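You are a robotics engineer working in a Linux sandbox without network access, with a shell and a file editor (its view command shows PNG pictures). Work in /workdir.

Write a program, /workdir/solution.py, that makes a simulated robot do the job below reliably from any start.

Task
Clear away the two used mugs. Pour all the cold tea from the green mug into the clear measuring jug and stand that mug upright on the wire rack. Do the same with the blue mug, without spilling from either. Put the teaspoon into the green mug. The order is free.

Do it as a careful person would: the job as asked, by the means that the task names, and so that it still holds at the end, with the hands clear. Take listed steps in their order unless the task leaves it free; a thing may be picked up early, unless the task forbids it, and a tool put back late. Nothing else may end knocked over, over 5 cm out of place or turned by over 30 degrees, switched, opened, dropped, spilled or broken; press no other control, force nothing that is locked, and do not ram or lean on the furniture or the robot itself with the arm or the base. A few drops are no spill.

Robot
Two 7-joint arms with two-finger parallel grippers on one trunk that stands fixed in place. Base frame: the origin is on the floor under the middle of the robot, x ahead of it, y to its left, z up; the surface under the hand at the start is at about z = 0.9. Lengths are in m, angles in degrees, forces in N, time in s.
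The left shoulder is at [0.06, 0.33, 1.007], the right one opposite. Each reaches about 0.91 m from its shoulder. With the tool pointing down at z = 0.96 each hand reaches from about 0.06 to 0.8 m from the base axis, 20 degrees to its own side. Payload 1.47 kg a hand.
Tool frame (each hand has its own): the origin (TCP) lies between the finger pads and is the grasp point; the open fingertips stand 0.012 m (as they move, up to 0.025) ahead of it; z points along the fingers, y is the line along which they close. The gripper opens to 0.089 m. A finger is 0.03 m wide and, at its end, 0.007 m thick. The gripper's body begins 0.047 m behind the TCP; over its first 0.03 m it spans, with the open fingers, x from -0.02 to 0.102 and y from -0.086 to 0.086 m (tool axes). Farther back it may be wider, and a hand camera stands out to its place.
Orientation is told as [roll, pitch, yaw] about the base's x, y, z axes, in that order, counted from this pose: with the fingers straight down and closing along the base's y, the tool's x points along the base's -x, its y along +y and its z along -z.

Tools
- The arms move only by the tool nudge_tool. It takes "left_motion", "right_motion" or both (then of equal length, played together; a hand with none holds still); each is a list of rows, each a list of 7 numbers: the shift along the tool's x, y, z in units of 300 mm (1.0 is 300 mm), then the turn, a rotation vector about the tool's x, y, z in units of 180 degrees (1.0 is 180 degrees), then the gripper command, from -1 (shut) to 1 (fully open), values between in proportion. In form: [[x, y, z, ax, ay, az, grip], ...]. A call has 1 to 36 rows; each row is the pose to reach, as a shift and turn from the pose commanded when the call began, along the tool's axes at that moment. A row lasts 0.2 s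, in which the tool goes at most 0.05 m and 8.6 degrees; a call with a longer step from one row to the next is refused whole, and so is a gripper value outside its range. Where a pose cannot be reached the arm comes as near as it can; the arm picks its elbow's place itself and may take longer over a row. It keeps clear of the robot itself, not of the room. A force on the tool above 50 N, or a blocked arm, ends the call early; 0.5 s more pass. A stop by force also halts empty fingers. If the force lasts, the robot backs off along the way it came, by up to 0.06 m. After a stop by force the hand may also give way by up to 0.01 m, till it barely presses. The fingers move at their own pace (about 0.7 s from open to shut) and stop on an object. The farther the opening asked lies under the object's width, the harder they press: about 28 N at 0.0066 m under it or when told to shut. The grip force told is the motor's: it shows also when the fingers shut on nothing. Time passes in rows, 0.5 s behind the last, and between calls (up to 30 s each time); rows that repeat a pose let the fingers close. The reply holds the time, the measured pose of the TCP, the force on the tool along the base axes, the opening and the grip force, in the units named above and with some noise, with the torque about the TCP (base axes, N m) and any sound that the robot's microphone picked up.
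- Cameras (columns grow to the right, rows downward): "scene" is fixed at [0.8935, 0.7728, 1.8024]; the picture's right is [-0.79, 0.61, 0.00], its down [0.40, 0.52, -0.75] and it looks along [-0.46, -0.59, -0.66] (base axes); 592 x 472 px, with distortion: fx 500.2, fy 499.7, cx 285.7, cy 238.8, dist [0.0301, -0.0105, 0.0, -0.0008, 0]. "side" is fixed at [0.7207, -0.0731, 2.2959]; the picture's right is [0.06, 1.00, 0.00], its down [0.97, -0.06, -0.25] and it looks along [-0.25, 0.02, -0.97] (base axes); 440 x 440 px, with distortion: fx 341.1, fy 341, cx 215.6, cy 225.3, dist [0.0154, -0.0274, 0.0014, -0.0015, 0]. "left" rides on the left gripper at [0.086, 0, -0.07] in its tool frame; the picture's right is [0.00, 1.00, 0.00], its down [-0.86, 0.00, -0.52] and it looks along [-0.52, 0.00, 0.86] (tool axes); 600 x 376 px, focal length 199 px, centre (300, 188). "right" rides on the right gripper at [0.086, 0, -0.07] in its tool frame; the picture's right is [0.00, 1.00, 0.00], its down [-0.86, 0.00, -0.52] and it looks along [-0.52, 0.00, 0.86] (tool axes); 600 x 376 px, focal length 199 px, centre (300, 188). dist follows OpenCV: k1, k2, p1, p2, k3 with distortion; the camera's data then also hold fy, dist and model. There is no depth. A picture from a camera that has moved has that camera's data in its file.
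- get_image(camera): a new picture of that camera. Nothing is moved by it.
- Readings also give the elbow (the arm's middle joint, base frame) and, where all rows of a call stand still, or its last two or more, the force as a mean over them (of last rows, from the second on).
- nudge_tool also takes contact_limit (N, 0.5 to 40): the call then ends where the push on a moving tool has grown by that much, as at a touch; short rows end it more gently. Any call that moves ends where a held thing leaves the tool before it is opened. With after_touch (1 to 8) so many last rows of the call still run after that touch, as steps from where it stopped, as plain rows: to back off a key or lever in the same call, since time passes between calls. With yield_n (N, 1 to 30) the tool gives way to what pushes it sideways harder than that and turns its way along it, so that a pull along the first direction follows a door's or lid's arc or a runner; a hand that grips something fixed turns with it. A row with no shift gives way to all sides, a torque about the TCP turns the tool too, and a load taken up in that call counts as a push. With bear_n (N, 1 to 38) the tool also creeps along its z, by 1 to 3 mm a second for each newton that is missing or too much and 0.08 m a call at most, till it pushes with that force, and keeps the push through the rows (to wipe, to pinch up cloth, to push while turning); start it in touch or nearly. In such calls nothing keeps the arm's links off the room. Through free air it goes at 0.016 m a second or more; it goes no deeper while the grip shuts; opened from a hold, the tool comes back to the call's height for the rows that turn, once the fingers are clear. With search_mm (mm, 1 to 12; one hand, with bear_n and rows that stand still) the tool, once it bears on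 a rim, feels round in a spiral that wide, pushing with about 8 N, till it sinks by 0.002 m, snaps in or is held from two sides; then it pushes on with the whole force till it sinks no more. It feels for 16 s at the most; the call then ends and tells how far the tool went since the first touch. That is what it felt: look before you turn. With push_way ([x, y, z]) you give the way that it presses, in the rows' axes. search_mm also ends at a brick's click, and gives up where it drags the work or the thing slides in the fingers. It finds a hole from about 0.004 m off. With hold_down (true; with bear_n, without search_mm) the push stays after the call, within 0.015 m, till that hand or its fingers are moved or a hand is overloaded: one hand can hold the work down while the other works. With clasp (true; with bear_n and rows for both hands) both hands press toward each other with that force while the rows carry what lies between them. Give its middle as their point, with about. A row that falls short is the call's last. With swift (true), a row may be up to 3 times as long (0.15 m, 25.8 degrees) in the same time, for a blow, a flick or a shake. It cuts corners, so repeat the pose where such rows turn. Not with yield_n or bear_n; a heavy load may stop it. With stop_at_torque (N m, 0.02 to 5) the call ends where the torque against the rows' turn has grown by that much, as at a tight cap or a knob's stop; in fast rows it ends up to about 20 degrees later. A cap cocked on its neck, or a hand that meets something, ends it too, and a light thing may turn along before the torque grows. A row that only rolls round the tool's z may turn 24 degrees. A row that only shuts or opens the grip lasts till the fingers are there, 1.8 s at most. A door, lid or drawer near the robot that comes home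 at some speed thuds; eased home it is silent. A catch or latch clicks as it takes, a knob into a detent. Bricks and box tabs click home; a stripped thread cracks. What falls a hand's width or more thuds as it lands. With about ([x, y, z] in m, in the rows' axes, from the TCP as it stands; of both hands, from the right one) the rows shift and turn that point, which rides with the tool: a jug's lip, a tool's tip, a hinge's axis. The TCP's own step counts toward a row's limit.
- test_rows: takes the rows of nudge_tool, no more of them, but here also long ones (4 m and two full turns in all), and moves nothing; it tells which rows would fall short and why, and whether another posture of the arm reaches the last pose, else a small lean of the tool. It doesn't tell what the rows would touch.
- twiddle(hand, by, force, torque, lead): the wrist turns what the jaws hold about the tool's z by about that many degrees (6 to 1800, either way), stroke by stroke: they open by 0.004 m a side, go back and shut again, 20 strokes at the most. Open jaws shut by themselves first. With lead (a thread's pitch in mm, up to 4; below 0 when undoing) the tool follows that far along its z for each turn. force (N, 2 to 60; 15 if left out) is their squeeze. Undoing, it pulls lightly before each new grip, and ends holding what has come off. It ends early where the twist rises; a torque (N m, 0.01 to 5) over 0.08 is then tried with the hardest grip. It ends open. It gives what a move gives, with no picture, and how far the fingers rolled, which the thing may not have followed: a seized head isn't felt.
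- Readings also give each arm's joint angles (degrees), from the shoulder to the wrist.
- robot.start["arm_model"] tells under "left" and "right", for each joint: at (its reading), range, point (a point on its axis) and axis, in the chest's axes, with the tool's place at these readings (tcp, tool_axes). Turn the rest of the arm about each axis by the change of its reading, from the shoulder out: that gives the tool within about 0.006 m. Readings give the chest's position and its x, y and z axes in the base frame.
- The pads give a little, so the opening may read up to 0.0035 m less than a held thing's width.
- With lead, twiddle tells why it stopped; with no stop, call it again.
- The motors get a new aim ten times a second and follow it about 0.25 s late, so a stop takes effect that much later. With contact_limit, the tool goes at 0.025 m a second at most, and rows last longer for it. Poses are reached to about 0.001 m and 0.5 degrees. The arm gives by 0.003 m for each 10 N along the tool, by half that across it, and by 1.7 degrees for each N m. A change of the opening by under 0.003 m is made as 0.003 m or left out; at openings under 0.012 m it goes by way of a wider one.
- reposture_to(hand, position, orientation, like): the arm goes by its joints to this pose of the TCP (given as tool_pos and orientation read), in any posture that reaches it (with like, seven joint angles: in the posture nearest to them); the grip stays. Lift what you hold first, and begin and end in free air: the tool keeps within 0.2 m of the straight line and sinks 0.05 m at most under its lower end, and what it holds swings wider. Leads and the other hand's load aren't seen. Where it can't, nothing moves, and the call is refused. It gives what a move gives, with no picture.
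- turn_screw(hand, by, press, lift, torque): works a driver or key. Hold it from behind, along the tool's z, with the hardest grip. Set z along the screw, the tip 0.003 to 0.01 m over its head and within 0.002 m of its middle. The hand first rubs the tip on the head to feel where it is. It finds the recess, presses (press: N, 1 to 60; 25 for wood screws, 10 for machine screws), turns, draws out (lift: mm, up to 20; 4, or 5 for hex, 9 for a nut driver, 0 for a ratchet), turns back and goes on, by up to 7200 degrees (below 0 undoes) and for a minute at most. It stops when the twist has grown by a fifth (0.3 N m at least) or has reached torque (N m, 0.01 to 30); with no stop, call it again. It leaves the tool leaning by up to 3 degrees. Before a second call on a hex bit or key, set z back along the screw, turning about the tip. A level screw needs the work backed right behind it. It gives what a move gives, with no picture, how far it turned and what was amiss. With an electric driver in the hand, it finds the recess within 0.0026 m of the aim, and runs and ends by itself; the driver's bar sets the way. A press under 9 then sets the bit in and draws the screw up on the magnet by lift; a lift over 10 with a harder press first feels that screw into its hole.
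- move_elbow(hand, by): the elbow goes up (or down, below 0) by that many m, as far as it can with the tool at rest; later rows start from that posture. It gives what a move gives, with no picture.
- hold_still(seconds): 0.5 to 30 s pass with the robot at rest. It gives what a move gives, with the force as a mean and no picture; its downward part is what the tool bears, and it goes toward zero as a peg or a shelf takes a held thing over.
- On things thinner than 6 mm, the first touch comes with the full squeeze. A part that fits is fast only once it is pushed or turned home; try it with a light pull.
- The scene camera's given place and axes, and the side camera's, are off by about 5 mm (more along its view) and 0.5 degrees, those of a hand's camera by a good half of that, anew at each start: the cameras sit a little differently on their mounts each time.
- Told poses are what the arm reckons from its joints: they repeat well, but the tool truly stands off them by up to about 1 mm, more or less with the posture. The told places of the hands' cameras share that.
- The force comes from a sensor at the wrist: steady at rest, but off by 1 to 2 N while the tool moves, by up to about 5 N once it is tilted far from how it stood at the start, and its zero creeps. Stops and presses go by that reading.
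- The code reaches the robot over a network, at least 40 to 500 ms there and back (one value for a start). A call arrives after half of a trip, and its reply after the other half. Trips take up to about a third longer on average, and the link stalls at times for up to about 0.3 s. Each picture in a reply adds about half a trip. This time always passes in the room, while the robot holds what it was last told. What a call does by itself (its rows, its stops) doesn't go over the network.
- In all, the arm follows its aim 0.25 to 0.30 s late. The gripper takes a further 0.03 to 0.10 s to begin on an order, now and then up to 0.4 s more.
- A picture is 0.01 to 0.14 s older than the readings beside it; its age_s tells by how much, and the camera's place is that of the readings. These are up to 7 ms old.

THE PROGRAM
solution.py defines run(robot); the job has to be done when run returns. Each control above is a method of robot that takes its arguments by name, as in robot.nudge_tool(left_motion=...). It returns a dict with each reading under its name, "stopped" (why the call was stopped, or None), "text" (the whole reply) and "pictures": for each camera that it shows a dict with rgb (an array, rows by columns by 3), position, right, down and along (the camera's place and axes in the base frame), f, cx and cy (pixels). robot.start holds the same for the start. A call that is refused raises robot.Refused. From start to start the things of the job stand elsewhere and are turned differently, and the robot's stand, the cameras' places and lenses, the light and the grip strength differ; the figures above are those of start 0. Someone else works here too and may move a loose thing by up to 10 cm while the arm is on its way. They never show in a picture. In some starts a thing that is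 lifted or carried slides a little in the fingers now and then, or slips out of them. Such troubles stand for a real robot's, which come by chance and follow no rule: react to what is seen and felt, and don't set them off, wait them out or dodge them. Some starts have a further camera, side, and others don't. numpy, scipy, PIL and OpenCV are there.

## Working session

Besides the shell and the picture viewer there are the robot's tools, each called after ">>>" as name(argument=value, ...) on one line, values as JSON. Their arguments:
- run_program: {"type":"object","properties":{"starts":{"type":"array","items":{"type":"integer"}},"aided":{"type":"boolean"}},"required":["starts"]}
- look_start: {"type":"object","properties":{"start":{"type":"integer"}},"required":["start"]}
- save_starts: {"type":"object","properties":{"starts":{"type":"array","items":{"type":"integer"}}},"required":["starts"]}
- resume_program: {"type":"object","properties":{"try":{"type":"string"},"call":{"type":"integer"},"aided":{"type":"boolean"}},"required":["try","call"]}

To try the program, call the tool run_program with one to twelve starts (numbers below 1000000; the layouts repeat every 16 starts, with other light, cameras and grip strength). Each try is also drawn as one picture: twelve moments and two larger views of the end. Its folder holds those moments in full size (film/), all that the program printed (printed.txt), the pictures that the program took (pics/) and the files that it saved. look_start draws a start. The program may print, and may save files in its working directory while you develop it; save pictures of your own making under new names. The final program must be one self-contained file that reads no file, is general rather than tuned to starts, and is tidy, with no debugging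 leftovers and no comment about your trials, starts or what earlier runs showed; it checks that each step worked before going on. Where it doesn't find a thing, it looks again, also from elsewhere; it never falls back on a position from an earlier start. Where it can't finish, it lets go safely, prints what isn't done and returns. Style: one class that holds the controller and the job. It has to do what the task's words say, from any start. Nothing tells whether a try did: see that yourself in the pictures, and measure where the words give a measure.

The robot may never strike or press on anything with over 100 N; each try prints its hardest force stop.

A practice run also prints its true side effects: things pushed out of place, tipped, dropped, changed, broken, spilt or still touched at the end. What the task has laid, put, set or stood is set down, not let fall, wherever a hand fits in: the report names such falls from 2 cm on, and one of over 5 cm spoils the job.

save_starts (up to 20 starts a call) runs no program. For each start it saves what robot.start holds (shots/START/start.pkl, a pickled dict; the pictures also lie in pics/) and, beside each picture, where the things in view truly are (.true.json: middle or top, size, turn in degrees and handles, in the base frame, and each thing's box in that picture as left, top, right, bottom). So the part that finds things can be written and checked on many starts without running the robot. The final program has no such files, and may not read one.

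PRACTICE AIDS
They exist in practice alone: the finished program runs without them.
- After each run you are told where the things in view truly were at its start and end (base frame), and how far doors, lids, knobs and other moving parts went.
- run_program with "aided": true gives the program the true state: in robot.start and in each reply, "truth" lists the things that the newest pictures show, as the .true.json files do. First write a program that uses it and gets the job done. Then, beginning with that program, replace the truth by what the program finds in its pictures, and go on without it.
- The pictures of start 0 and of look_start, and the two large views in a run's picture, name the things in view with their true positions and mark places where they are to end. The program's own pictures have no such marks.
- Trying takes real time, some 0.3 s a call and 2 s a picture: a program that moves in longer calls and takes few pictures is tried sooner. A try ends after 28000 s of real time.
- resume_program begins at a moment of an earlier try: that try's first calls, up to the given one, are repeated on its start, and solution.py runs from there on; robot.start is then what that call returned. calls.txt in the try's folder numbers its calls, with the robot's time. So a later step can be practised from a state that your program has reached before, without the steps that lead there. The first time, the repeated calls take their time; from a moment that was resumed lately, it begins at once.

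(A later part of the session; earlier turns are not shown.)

View /workdir/dev/m_scene0.png

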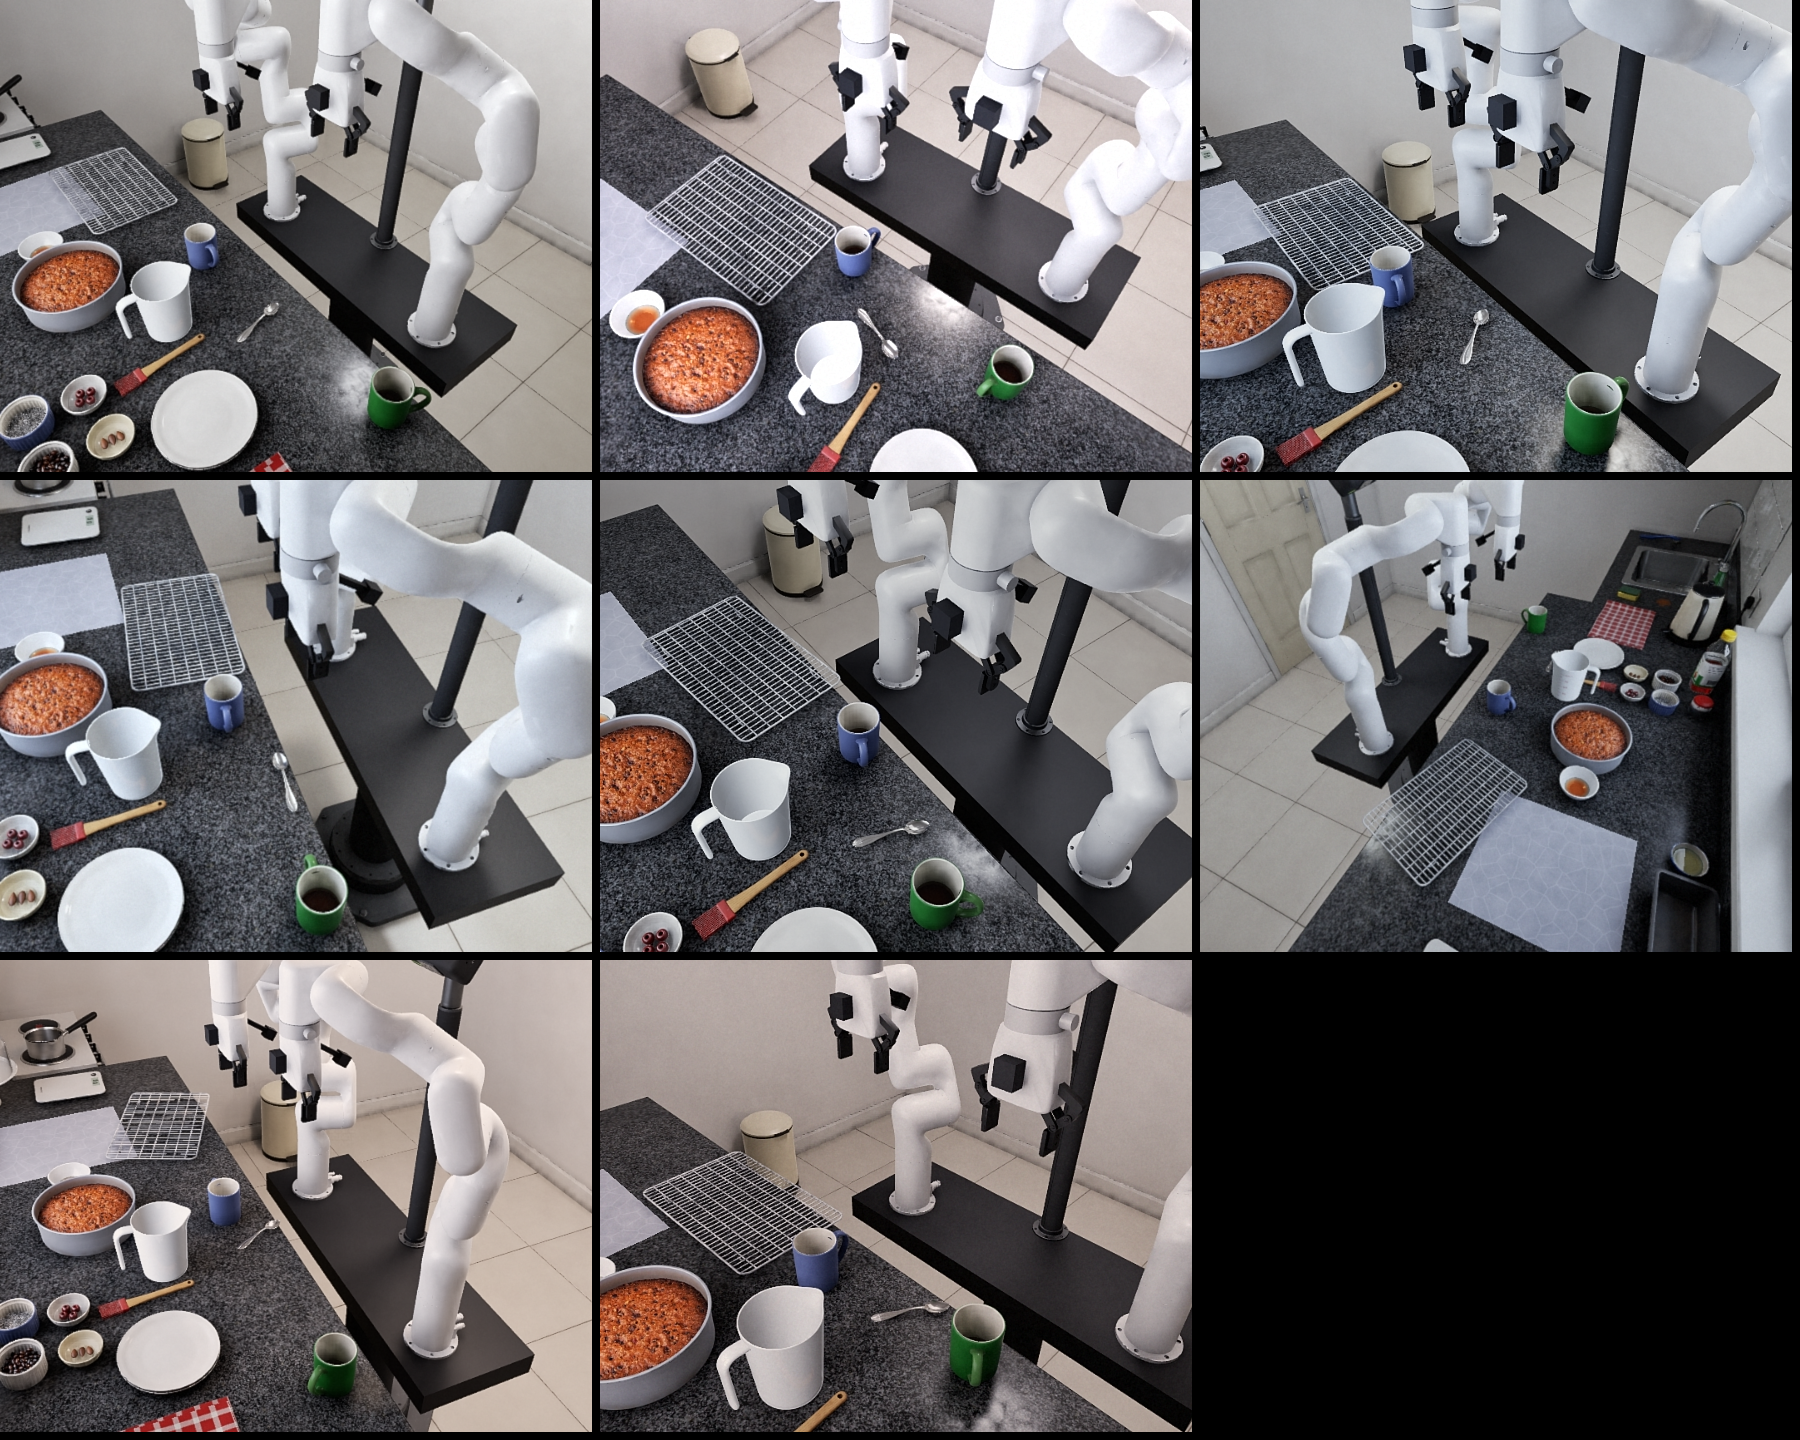

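View /workdir/dev/m_scene1.png

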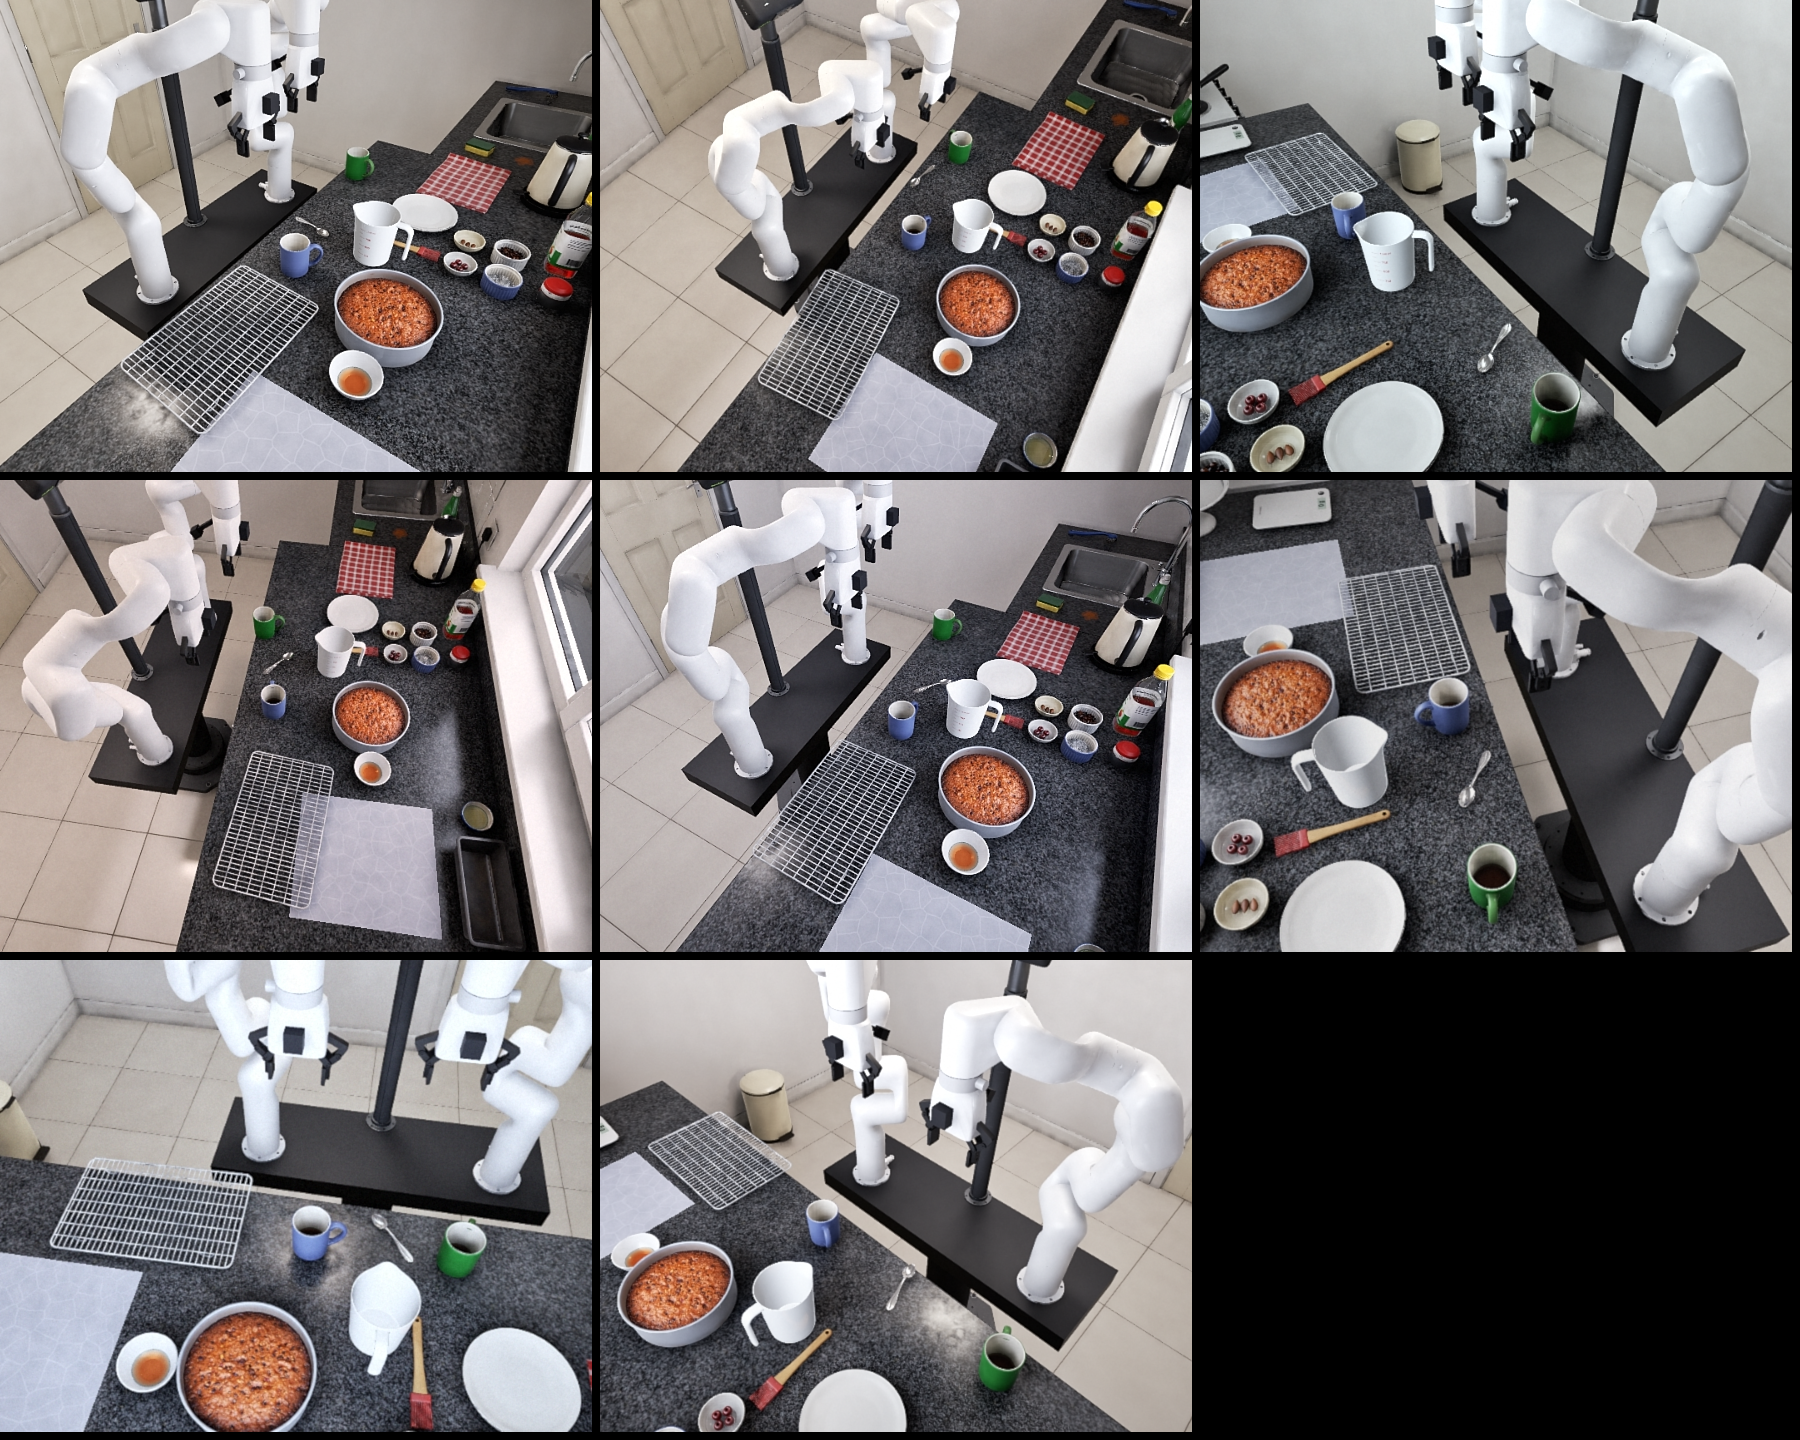

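```bash
cd /workdir; python3 - <<'E'
from PIL import Image
import pickle
def crop(i,cam,box,z):
    s=pickle.load(open(f'shots/{i}/start.pkl','rb'))
    p=Image.fromarray(s['pictures'][cam]['rgb']).crop(box)
    return p.resize((p.width*z,p.height*z),Image.LANCZOS)
im=Image.new('RGB',(1600,800))
im.paste(crop(14,'scene',(230,0,380,140),4),(0,0))
im.paste(crop(3,'scene',(255,30,395,220),4),(600,0))
im.paste(crop(7,'scene',(340,20,470,210),3),(1180,0))
im.paste(crop(8,'scene',(265,220,335,285),4),(0,540))
im.paste(crop(12,'scene',(320,120,375,170),5),(300,550))
im.save('dev/t.png')
E
```

```text
(no output)
```

View /workdir/dev/t.png

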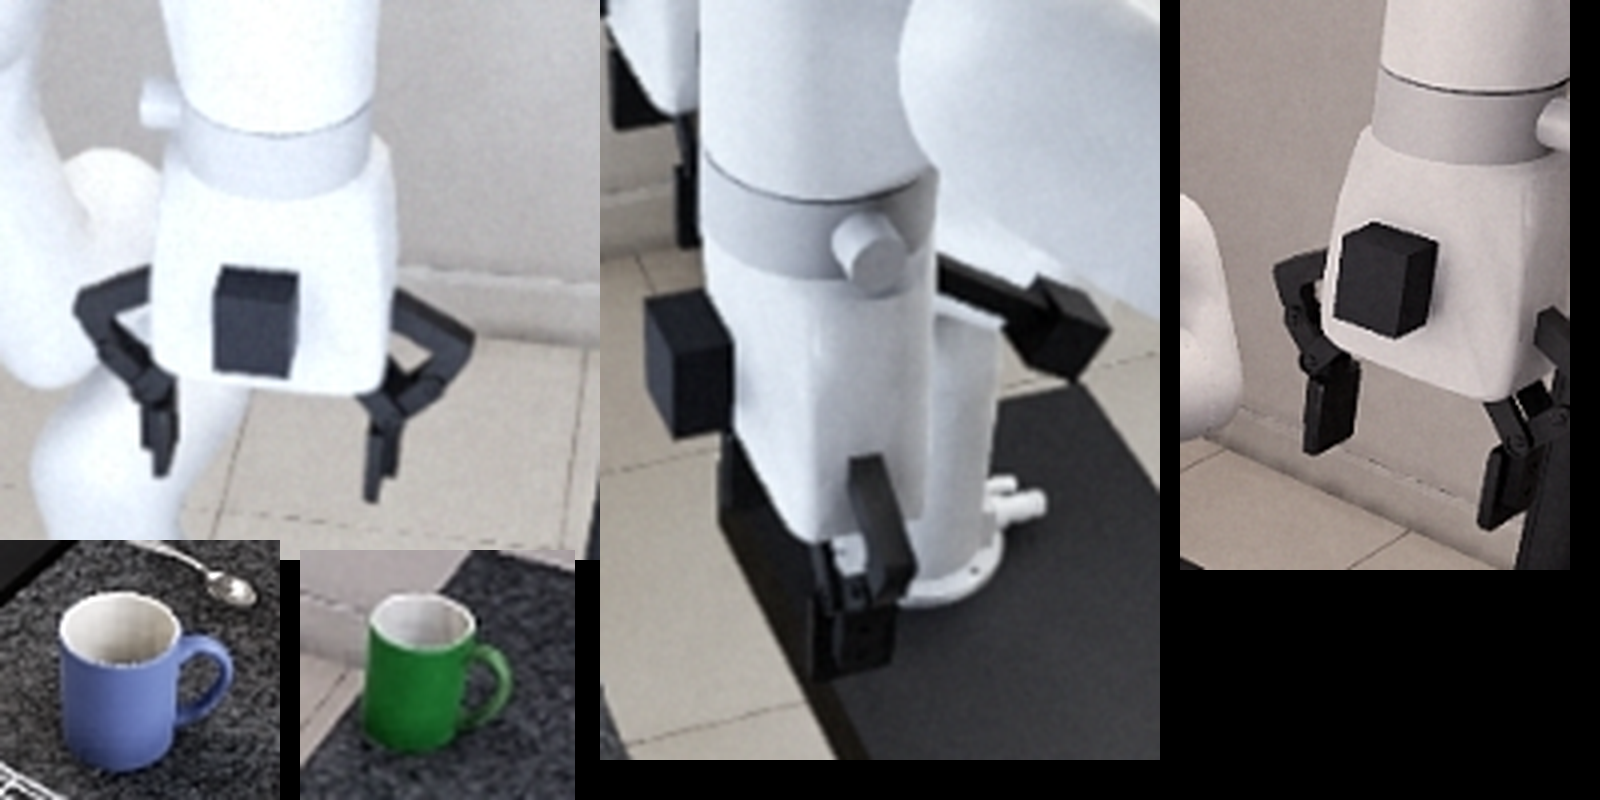

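```bash
cd /workdir; cat > dev/base.py <<'E'
import math, pickle, time
import numpy as np, cv2
from scipy.spatial.transform import Rotation as Rot

DOWN = np.diag([-1.0, 1.0, -1.0])
def rot(axis, deg):
    a = np.asarray(axis, float)
    return cv2.Rodrigues(a / np.linalg.norm(a) * math.radians(deg))[0]
def rotvec(R):
    return Rot.from_matrix(R).as_rotvec()
def from_rpy(rpy):
    return Rot.from_euler('xyz', rpy, degrees=True).as_matrix() @ DOWN
def to_rpy(R):
    return Rot.from_matrix(R @ DOWN).as_euler('xyz', degrees=True).tolist()
def leaning(az, lean):
    "fingers lean from straight down toward the azimuth; the camera rides on top"
    a, l = math.radians(az), math.radians(lean)
    z = np.array([math.sin(l)*math.cos(a), math.sin(l)*math.sin(a), -math.cos(l)])
    x = np.array([math.cos(l)*math.cos(a), math.cos(l)*math.sin(a), math.sin(l)])
    return np.column_stack([x, np.cross(z, x), z])

class Arm:
    def __init__(s, start, hand):
        m = start['arm_model'][hand]
        C = np.array(start['chest axes']).T; c = np.array(start['chest position'])
        s.at = np.radians(m['at']); s.range = np.radians(m['range'])
        s.pt = np.array(m['point']) @ C.T + c
        s.ax = np.array(m['axis']) @ C.T; s.ax /= np.linalg.norm(s.ax, axis=1)[:, None]
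        s.tcp = C @ np.array(m['tcp']) + c
        s.R = Rot.from_matrix(C @ np.array(m['tool_axes']).T).as_matrix()
    def fk(s, q):
        R = np.eye(3); t = np.zeros(3); P = np.zeros((7, 3)); A = np.zeros((7, 3))
        for i in range(7):
            P[i] = R @ s.pt[i] + t; A[i] = R @ s.ax[i]
            R = R @ cv2.Rodrigues(s.ax[i] * (q[i] - s.at[i]))[0]
            t = P[i] - R @ s.pt[i]
        return R @ s.tcp + t, R @ s.R, P, A
    def ik(s, p, R, q, n=60, pull=None):
        q = np.array(q, float)
        for k in range(n):
            pp, RR, P, A = s.fk(q)
            e = np.r_[p - pp, 0.25 * rotvec(R @ RR.T)]
            err = np.linalg.norm(e)
            if err < 3e-4 and (pull is None or k > 25): break
            J = np.vstack([np.cross(A, pp - P).T, 0.25 * A.T])
            Ji = J.T @ np.linalg.inv(J @ J.T + 2e-4 * np.eye(6))
            d = Ji @ e
            if pull is not None and k < 25:
                d += (np.eye(7) - Ji @ J) @ (0.3 * (pull - q))
            d *= min(1, 0.4 / (np.abs(d).max() + 1e-9))
            q = np.clip(q + d, s.range[:, 0] + 0.05, s.range[:, 1] - 0.05)
        return q, err

class Base:
    def __init__(s, robot):
        s.robot = robot; s.now = robot.start
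        s.arm = {h: Arm(robot.start, h) for h in ('left', 'right')} if 'arm_model' in robot.start else None
        s.grip = {'left': 1.0, 'right': 1.0}; s.n = 0
    def pose(s, h):
        return np.array(s.now[h + '_tool_pos']), from_rpy(s.now[h + '_orientation'])
    def q(s, h):
        return np.radians(s.now[h + '_joint angles'])
    def rows(s, h, poses, grip):
        p0, R0 = s.pose(h)
        return [list(map(float, np.r_[R0.T @ (p - p0) / 0.3, rotvec(R0.T @ R) / math.pi, grip])) for p, R in poses]
    def follow(s, h, poses, grip=None, **kw):
        if grip is not None: s.grip[h] = grip
        for i in range(0, len(poses), 36):
            s.now = s.robot.nudge_tool(**{h + '_motion': s.rows(h, poses[i:i+36], s.grip[h])}, **kw)
            if s.now['stopped']: print('stopped', s.now['stopped']); break
        return s.now
    def line(s, a, b, step=0.04, turn=7.0):
        v = rotvec(a[1].T @ b[1])
        n = max(1, math.ceil(np.linalg.norm(b[0] - a[0]) / step), math.ceil(math.degrees(np.linalg.norm(v)) / turn))
        return [(a[0] + (b[0] - a[0]) * k / n, a[1] @ cv2.Rodrigues(v * k / n)[0]) for k in range(1, n + 1)]
    def go(s, h, p, R=None, step=0.04, turn=7.0, **kw):
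        a = s.pose(h)
        return s.follow(h, s.line(a, (np.array(p, float), a[1] if R is None else R), step, turn), **kw)
    def repost(s, h, p, R, q):
        s.now = s.robot.reposture_to(hand=h, position=list(map(float, p)), orientation=to_rpy(R), like=np.degrees(q).tolist())
        return s.now
    def shot(s, cam, tag=''):
        s.now = s.robot.get_image(camera=cam)
        s.n += 1
        pickle.dump({k: v for k, v in s.now.items()}, open(f'shot_{s.n:02d}_{cam}_{tag}.pkl', 'wb'))
        return s.now['pictures'][cam]
    def show(s, h, tag=''):
        n = s.now
        print(tag, 't', n['t'], *[f"{k}={n[h+'_'+k]}" for k in ('tool_pos', 'orientation', 'joint angles', 'elbow', 'wrist_force', 'torque', 'grip_width', 'grasp_force')], n['stopped'], list(n.get('pictures') or []))
E
cat > dev/e1.py <<'E'
def run(robot):
    b = Base(robot)
    print(robot.start.get('truth'))
    print([a for a in dir(robot) if not a.startswith('_')])
    for h, sg in (('right', -1), ('left', 1)):
        p = np.array([0.42, 0.30 * sg, 1.22]); R = leaning(-15 * sg, 35)
        pull = np.radians([20, 0, 0, 70, 0, 60, 0])
        q, e = b.arm[h].ik(p, R, pull, pull=pull)
        print(h, np.degrees(q).round(1), e)
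        b.repost(h, p, R, q); b.show(h); print(b.now['text'])
    b.shot('left'); print(b.now['text']); print(b.now.keys()); b.shot('right'); b.shot('scene')
    h = 'right'
    print(robot.test_rows(right_motion=b.rows(h, [(np.array([0.7, 0, 1.1]), leaning(30, 60)), (np.array([0.8, 0.3, 1.1]), leaning(30, 60))], 1.0)))
    b.go(h, [0.45, -0.5, 1.15], leaning(0, 35)); b.show(h); print(b.now['text'])
    b.shot('right', 'rack')
    b.go(h, [0.45, -0.1, 1.15], leaning(30, 45)); b.show(h)
    b.shot('right', 'mug')
    b.go(h, [0.6, 0.0, 1.15], leaning(30, 45)); b.show(h)
    b.shot('right', 'jug')
    b.go(h, [0.42, -0.3, 1.2], leaning(15, 35)); b.show(h)
    h = 'left'
    b.go(h, [0.45, 0.15, 1.05], leaning(-20, 35)); b.show(h)
    b.shot('left', 'spoon')
    b.go(h, [0.40, 0.45, 1.1], leaning(0, 45)); b.show(h)
    b.shot('left', 'mug')
E
cat dev/base.py dev/e1.py > solution.py; python3 - <<'E'
import sys; sys.path.insert(0,'dev')
from base import *
s=pickle.load(open('shots/0/start.pkl','rb')); s2=pickle.load(open('shots/5/start.pkl','rb'))
for h,sg in (('right',-1),('left',1)):
    a=Arm(s,h)
    p,R,_,_=a.fk(np.radians(s2[h+'_joint angles'])); print(p,s2[h+'_tool_pos'],to_rpy(R), s2[h+'_joint angles'])
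    p = np.array([0.42, 0.30 * sg, 1.22]); R = leaning(-15 * sg, 35)
    pull = np.radians([20, 0, 0, 70, 0, 60, 0])
    t=time.time();q, e = a.ik(p, R, pull, pull=pull); print(np.degrees(q).round(1),e,time.time()-t)
    p,R,P,A=a.fk(np.zeros(7)); print(p,R.round(2),P.round(3),A.round(2))
E
```

```text
[ 0.3084965  -0.08934762  1.25632339] [0.3082, -0.0886, 1.2559] [0.03254437722133401, -0.05673031189395012, -0.15160398304021352] [38.9, -14.0, 3.9, 82.2, 1.0, 111.7, -136.8]
[ 14.8 -45.2  -8.2 126.   -1.5  64.   -7.6] 6.449999321355711e-06 0.029456138610839844
[-0.04089142 -0.33015     1.88950243] [[-1. -0.  0.]
 [ 0. -1. -0.]
 [ 0. -0.  1.]] [[ 0.06  -0.33   1.007]
 [ 0.06  -0.33   1.007]
 [ 0.06  -0.33   1.3  ]
 [ 0.113 -0.33   1.3  ]
 [ 0.035 -0.33   1.643]
 [ 0.035 -0.33   1.643]
 [-0.041 -0.33   1.74 ]] [[ 0.  0.  1.]
 [ 0.  1.  0.]
 [-0.  0.  1.]
 [ 0.  1. -0.]
 [ 0. -0.  1.]
 [ 0.  1.  0.]
 [ 0. -0.  1.]]
[0.35261416 0.17096693 1.25521996] [0.3524, 0.1711, 1.2552] [0.12394066940274481, 0.15104652647910388, 0.032792325789500476] [66.9, -19.0, -26.3, 84.2, -9.0, 112.9, -141.6]
[ 14.8 -45.2  -8.2 126.1  -1.5  64.1  -7.6] 6.448133746030763e-06 0.027515411376953125
[-0.04086539  0.32980423  1.88947305] [[-1. -0. -0.]
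 [ 0. -1.  0.]
 [-0.  0.  1.]] [[ 0.06   0.33   1.007]
 [ 0.06   0.33   1.007]
 [ 0.06   0.33   1.3  ]
 [ 0.113  0.33   1.3  ]
 [ 0.035  0.33   1.643]
 [ 0.035  0.33   1.643]
 [-0.041  0.33   1.74 ]] [[ 0.  0. -1.]
 [ 0.  1.  0.]
 [ 0. -0. -1.]
 [ 0.  1. -0.]
 [ 0.  0. -1.]
 [ 0.  1. -0.]
 [ 0. -0. -1.]]
```

>>> run_program(starts=[0], aided=true)

```text
start 0: the program crashed; ended at 8 s after 5 calls; force stops 0; side effects: none; picture: runs/002_start0/film.png
truly, at the start (base frame, m): mug middle [0.403, 0.49, 0.947], turned 137.0 degrees; measuring jug middle [0.665, 0.02, 0.972], turned 0.0 degrees; rack top [0.538, -0.573, 0.918], turned 90.0 degrees; mug middle [0.477, -0.102, 0.947], turned 90.0 degrees; teaspoon middle [0.487, 0.141, 0.906], turned -167.0 degrees
truly, at the end (base frame, m): mug middle [0.403, 0.49, 0.947], turned 137.0 degrees; measuring jug middle [0.665, 0.02, 0.972], turned 0.0 degrees; rack top [0.538, -0.573, 0.918], turned 90.0 degrees; mug middle [0.477, -0.102, 0.947], turned 90.0 degrees; teaspoon middle [0.487, 0.141, 0.906], turned -167.0 degrees; side plate middle [0.708, 0.279, 0.916], turned -70.0 degrees; side plate middle [0.708, 0.28, 0.91], turned -90.0 degrees; cooling rack middle [0.538, -0.573, 0.909], turned 90.0 degrees
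ft_grasp_force: 0.0
left_joint angles: [46.4, -14.8, -4.5, 71.1, -1.3, 123.5, -138.7]
left_elbow: [0.046, 0.3501, 1.304]
right_tool_pos: [0.4194, -0.3006, 1.2202]
right_orientation: [0.0, 35.1, -165.2]
right_wrist_force: [0.0, 0.0, -0.3]
right_torque: [-0.01, -0.05, -0.04]
right_grip_width: 0.0888
right_grasp_force: 0.0
right_joint angles: [14.2, -45.2, -7.9, 126.2, -1.1, 63.9, -7.8]
right_elbow: [-0.105, -0.3791, 1.25]
chest position: [0.0001, -0.0001, 1.0071]
chest axes: [[1.0, 0.0, 0.0], [0.0, 1.0, 0.0], [0.0, 0.0, 1.0]]
left [ 14.8 -45.2  -8.2 126.1  -1.5  64.1  -7.6] 6.448133746030763e-06
 t 7.0 tool_pos=[0.4197, 0.3002, 1.2199] orientation=[-0.1, 35.0, 165.0] joint angles=[14.3, -45.2, -7.9, 126.1, -1.2, 64.0, -7.9] elbow=[-0.1039, 0.379, 1.25] wrist_force=[-0.4, 0.5, -0.3] torque=[-0.06, -0.07, -0.03] grip_width=0.0888 grasp_force=0.1 None []
t: 7.0
left_tool_pos: [0.4197, 0.3002, 1.2199]
left_orientation: [-0.1, 35.0, 165.0]
left_wrist_force: [-0.4, 0.5, -0.3]
left_torque: [-0.06, -0.07, -0.03]
left_grip_width: 0.0888
left_grasp_force: 0.1
left_joint angles: [14.3, -45.2, -7.9, 126.1, -1.2, 64.0, -7.9]
left_elbow: [-0.1039, 0.379, 1.25]
right_tool_pos: [0.4195, -0.3005, 1.2201]
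right_orientation: [0.1, 35.1, -165.0]
right_wrist_force: [-0.2, 0.2, -0.5]
right_torque: [-0.03, -0.08, -0.07]
right_grip_width: 0.0888
right_grasp_force: 0.0
right_joint angles: [14.2, -45.2, -7.9, 126.1, -1.2, 64.0, -7.9]
right_elbow: [-0.104, -0.3789, 1.25]
chest position: [0.0001, -0.0001, 1.0071]
chest axes: [[1.0, 0.0, 0.0], [0.0, 1.0, 0.0], [0.0, 0.0, 1.0]]
taken
dict_keys(['stopped', 'text', 'taken', 'truth', 'pictures'])
Traceback (most recent call last):
  File "solution.py", line 102, in run
    print(robot.test_rows(right_motion=b.rows(h, [(np.array([0.7, 0, 1.1]), leaning(30, 60)), (np.array([0.8, 0.3, 1.1]), leaning(30, 60))], 1.0)))
                                       ~~~~~~^^^^^^^^^^^^^^^^^^^^^^^^^^^^^^^^^^^^^^^^^^^^^^^^^^^^^^^^^^^^^^^^^^^^^^^^^^^^^^^^^^^^^^^^^^^^^^^^^^^^
  File "solution.py", line 64, in rows
    p0, R0 = s.pose(h)
             ~~~~~~^^^
  File "solution.py", line 60, in pose
    return np.array(s.now[h + '_tool_pos']), from_rpy(s.now[h + '_orientation'])
                    ~~~~~^^^^^^^^^^^^^^^^^
KeyError: 'right_tool_pos'
```

```bash
cd /workdir; python3 - <<'E'
s=open('dev/base.py').read()
s=s.replace("""        s.now = s.robot.get_image(camera=cam)
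        s.n += 1
        pickle.dump({k: v for k, v in s.now.items()}, open(f'shot_{s.n:02d}_{cam}_{tag}.pkl', 'wb'))
        return s.now['pictures'][cam]""","""        r = s.robot.get_image(camera=cam)
        s.n += 1; s.truth = r.get('truth')
        pickle.dump({**s.now, **r}, open(f'shot_{s.n:02d}_{cam}_{tag}.pkl', 'wb'))
        return r['pictures'][cam]""")
open('dev/base.py','w').write(s)
E
sed -i "s/; print(b.now\['text'\])//; s/; print(b.now.keys())//; /print(robot.start.get/d" dev/e1.py; cat dev/base.py dev/e1.py > solution.py; ls runs runs/002_start0; cat runs/002_start0/calls.txt; head -c 1500 runs/002_start0/printed.txt
```

```text
runs:
002_start0

runs/002_start0:
calls.txt
film
film.png
pics
printed.txt
shot_01_left_.pkl
shot_02_right_.pkl
shot_03_scene_.pkl
solution.py
1 3.5 s reposture_to
2 7.0 s reposture_to
3 7.1 s get_image
4 7.5 s get_image
5 7.8 s get_image
[{'name': 'mug', 'centre': [0.403, 0.49, 0.947], 'size': [0.116, 0.078, 0.095], 'yaw': 137.0, 'tilt': 0, 'foot_top_z': [0.9, 0.995], 'handles': [[0.364, 0.526, 0.955]]}, {'name': 'measuring jug', 'centre': [0.665, 0.02, 0.972], 'size': [0.173, 0.12, 0.145], 'yaw': 0.0, 'tilt': 0, 'foot_top_z': [0.9, 1.045], 'handles': [[0.745, 0.02, 0.98]]}, {'name': 'rack', 'top': [0.538, -0.573, 0.918], 'size': [0.38, 0.24], 'yaw': 90.0}, {'name': 'mug', 'centre': [0.477, -0.102, 0.947], 'size': [0.116, 0.078, 0.095], 'yaw': 90.0, 'tilt': 0, 'foot_top_z': [0.9, 0.995], 'handles': [[0.477, -0.049, 0.955]]}, {'name': 'teaspoon', 'centre': [0.487, 0.141, 0.906], 'size': [0.138, 0.028, 0.013], 'yaw': -167.0, 'tilt': 1, 'foot_top_z': [0.898, 0.914], 'handles': [[0.511, 0.146, 0.906]]}]
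['Refused', 'start']
right [ 14.8 -45.2  -8.2 126.   -1.5  64.   -7.6] 6.449999321355711e-06
 t 3.5 tool_pos=[0.4194, -0.3006, 1.2202] orientation=[0.0, 35.1, -165.2] joint angles=[14.2, -45.2, -7.9, 126.2, -1.1, 63.9, -7.8] elbow=[-0.105, -0.3791, 1.25] wrist_force=[0.0, 0.0, -0.3] torque=[-0.01, -0.05, -0.04] grip_width=0.0888 grasp_force=0.0 None []
t: 3.5
left_tool_pos: [0.2871, 0.1412, 1.3112]
left_orientation: [-0.2, -0.1, 0.0]
left_wrist_force: [0.1, -0.1, 0.3]
left_torque: [0.02, 0.0, 0.0]
left_grip_width: 0.0888
left_grasp_force: 0.0
left_joint angles: [46.4, -14.8, -4.5, 71.1, -1.3, 123.5, -138.7]
left_elbow: [0.046, 0.3501, 1.304]
right_tool_pos: [0.4194, -0.3006, 1.2202]
right_orientation: [0.0, 35.1, 
```

>>> run_program(starts=[0], aided=true)

```text
start 0: the program ran to its end; ended at 24 s after 17 calls; force stops 0; side effects: none; picture: runs/003_start0/film.png
truly, at the start (base frame, m): mug middle [0.403, 0.49, 0.947], turned 137.0 degrees; measuring jug middle [0.665, 0.02, 0.972], turned 0.0 degrees; rack top [0.538, -0.573, 0.918], turned 90.0 degrees; mug middle [0.477, -0.102, 0.947], turned 90.0 degrees; teaspoon middle [0.487, 0.141, 0.906], turned -167.0 degrees
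truly, at the end (base frame, m): mug middle [0.403, 0.49, 0.947], turned 137.0 degrees; measuring jug middle [0.665, 0.02, 0.972], turned 0.0 degrees; rack top [0.538, -0.573, 0.918], turned 90.0 degrees; mug middle [0.477, -0.102, 0.947], turned 90.0 degrees; teaspoon middle [0.487, 0.141, 0.906], turned -167.0 degrees; side plate middle [0.708, 0.279, 0.916], turned -70.0 degrees; side plate middle [0.708, 0.28, 0.91], turned -90.0 degrees; cooling rack middle [0.538, -0.573, 0.909], turned 90.0 degrees; tea towel middle [0.753, 0.575, 0.903], its own corners [[0.634, 0.412, 0.901], [0.638, 0.414, 0.903], [0.637, 0.42, 0.904], [0.638, 0.425, 0.906]], 27% lying open
top_z': [0.9, 1.045], 'handles': [[0.745, 0.02, 0.98]]}, {'name': 'rack', 'top': [0.538, -0.573, 0.918], 'size': [0.38, 0.24], 'yaw': 90.0}, {'name': 'mug', 'centre': [0.477, -0.102, 0.947], 'size': [0.116, 0.078, 0.095], 'yaw': 90.0, 'tilt': 0, 'foot_top_z': [0.9, 0.995], 'handles': [[0.477, -0.049, 0.955]]}, {'name': 'teaspoon', 'centre': [0.487, 0.141, 0.906], 'size': [0.138, 0.028, 0.013], 'yaw': -167.0, 'tilt': 1, 'foot_top_z': [0.898, 0.914], 'handles': [[0.511, 0.146, 0.906]]}, {'name': 'side plate', 'centre': [0.708, 0.279, 0.916], 'size': [0.2, 0.197, 0.02], 'yaw': -70.0, 'tilt': 0, 'foot_top_z': [0.906, 0.926]}, {'name': 'side plate', 'centre': [0.708, 0.28, 0.91], 'size': [0.2, 0.197, 0.02], 'yaw': -90.0, 'tilt': 0, 'foot_top_z': [0.9, 0.92]}, {'name': 'cooling rack', 'centre': [0.538, -0.573, 0.909], 'size': [0.4, 0.26, 0.018], 'yaw': 90.0, 'tilt': 0, 'foot_top_z': [0.9, 0.918]}], 'pictures': {}}
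 t 10.1 tool_pos=[0.4503, -0.5005, 1.1498] orientation=[-0.3, 35.1, -180.0] joint angles=[6.3, -38.4, -27.4, 130.2, -5.8, 51.5, -18.6] elbow=[-0.0819, -0.37, 1.2659] wrist_force=[-0.1, -0.1, -0.4] torque=[-0.01, -0.07, -0.03] grip_width=0.0888 grasp_force=0.1 None []
 t 13.5 tool_pos=[0.4516, -0.0986, 1.1493] orientation=[-0.1, 45.0, -150.5] joint angles=[25.4, -35.0, 4.6, 138.8, 4.3, 31.1, -2.1] elbow=[-0.0549, -0.3801, 1.2769] wrist_force=[0.1, -0.1, -0.8] torque=[0.03, -0.08, -0.05] grip_width=0.0888 grasp_force=0.1 None []
 t 16.3 tool_pos=[0.5996, -0.0008, 1.1502] orientation=[-0.2, 44.9, -150.1] joint angles=[22.7, 0.3, 8.9, 107.1, -2.2, 27.8, 3.0] elbow=[0.106, -0.3019, 1.3] wrist_force=[-0.4, 0.1, -0.9] torque=[0.03, -0.14, -0.08] grip_width=0.0888 grasp_force=0.1 None []
 t 19.1 tool_pos=[0.4205, -0.3004, 1.1998] orientation=[0.1, 35.1, -164.6] joint angles=[14.1, -46.5, -8.2, 130.2, -1.1, 61.1, -8.5] elbow=[-0.11, -0.3801, 1.2459] wrist_force=[0.3, -0.3, -0.9] torque=[0.02, -0.05, -0.02] grip_width=0.0888 grasp_force=0.0 None []
 t 21.1 tool_pos=[0.4513, 0.15, 1.0505] orientation=[0.2, 35.1, 160.4] joint angles=[17.6, -33.5, 7.6, 147.8, 2.1, 30.5, 4.2] elbow=[-0.0551, 0.3592, 1.2802] wrist_force=[-0.2, 0.5, -0.1] torque=[-0.07, -0.03, -0.04] grip_width=0.0888 grasp_force=0.1 None []
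 t 23.9 tool_pos=[0.3992, 0.4504, 1.1009] orientation=[0.0, 45.0, 179.9] joint angles=[-1.2, -59.1, -21.6, 155.7, -6.9, 38.0, -16.5] elbow=[-0.167, 0.345, 1.1989] wrist_force=[-0.6, 0.6, -0.1] torque=[-0.07, -0.07, -0.07] grip_width=0.0888 grasp_force=0.0 None []
```

```bash
cd /workdir; cat > dev/mont.py <<'E'
import sys,glob
from PIL import Image, ImageDraw
out=sys.argv[1]; cols=int(sys.argv[2]); fs=sys.argv[3:]
ims=[Image.open(f).convert('RGB') for f in fs]
W,H=600,376
im=Image.new('RGB',(W*cols,H*((len(ims)+cols-1)//cols)))
for j,(p,f) in enumerate(zip(ims,fs)):
    p.thumbnail((W,H)); ImageDraw.Draw(p).text((3,3),f.split('/')[-1],fill=(255,255,0)); im.paste(p,((j%cols)*W,(j//cols)*H))
im.save(out)
E
ls runs/003_start0/pics; cat runs/003_start0/calls.txt; grep -o "^{'stopped.\{0,700\}" runs/003_start0/printed.txt; python3 dev/mont.py dev/t.png 3 runs/003_start0/pics/0[0-9][1-9]*.png  runs/003_start0/pics/0[1-9]0*.png
```

```text
000_left.json
000_left.png
000_right.json
000_right.png
000_scene.json
000_scene.png
000_side.json
000_side.png
004_left.json
004_left.png
005_right.json
005_right.png
006_scene.json
006_scene.png
009_right.json
009_right.png
012_right.json
012_right.png
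014_right.json
014_right.png
018_left.json
018_left.png
020_left.json
020_left.png
1 3.5 s reposture_to
2 7.0 s reposture_to
3 7.2 s get_image
4 7.5 s get_image
5 7.8 s get_image
6 8.1 s test_rows
7 10.1 s nudge_tool
8 10.3 s get_image
9 13.5 s nudge_tool
10 13.7 s get_image
11 16.3 s nudge_tool
12 16.5 s get_image
13 19.1 s nudge_tool
14 21.1 s nudge_tool
15 21.3 s get_image
16 23.9 s nudge_tool
17 24.1 s get_image
{'stopped': None, 'text': 'right hand would fall short: row 2 (row 2: the arm is stretched; short by 0.108 m and 0.0 degrees; no clear posture reaches the last pose from here)', 'right hand would fall short': 'row 2 (row 2: the arm is stretched; short by 0.108 m and 0.0 degrees; no clear posture reaches the last pose from here)', 'truth': [{'name': 'mug', 'centre': [0.403, 0.49, 0.947], 'size': [0.116, 0.078, 0.095], 'yaw': 137.0, 'tilt': 0, 'foot_top_z': [0.9, 0.995], 'handles': [[0.364, 0.526, 0.955]]}, {'name': 'measuring jug', 'centre': [0.665, 0.02, 0.972], 'size': [0.173, 0.12, 0.145], 'yaw': 0.0, 'tilt': 0, 'foot_top_z': [0.9, 1.045], 'handles': [[0.745, 0.02, 0.98]]}, {'name': 'rack', 'top': 
```

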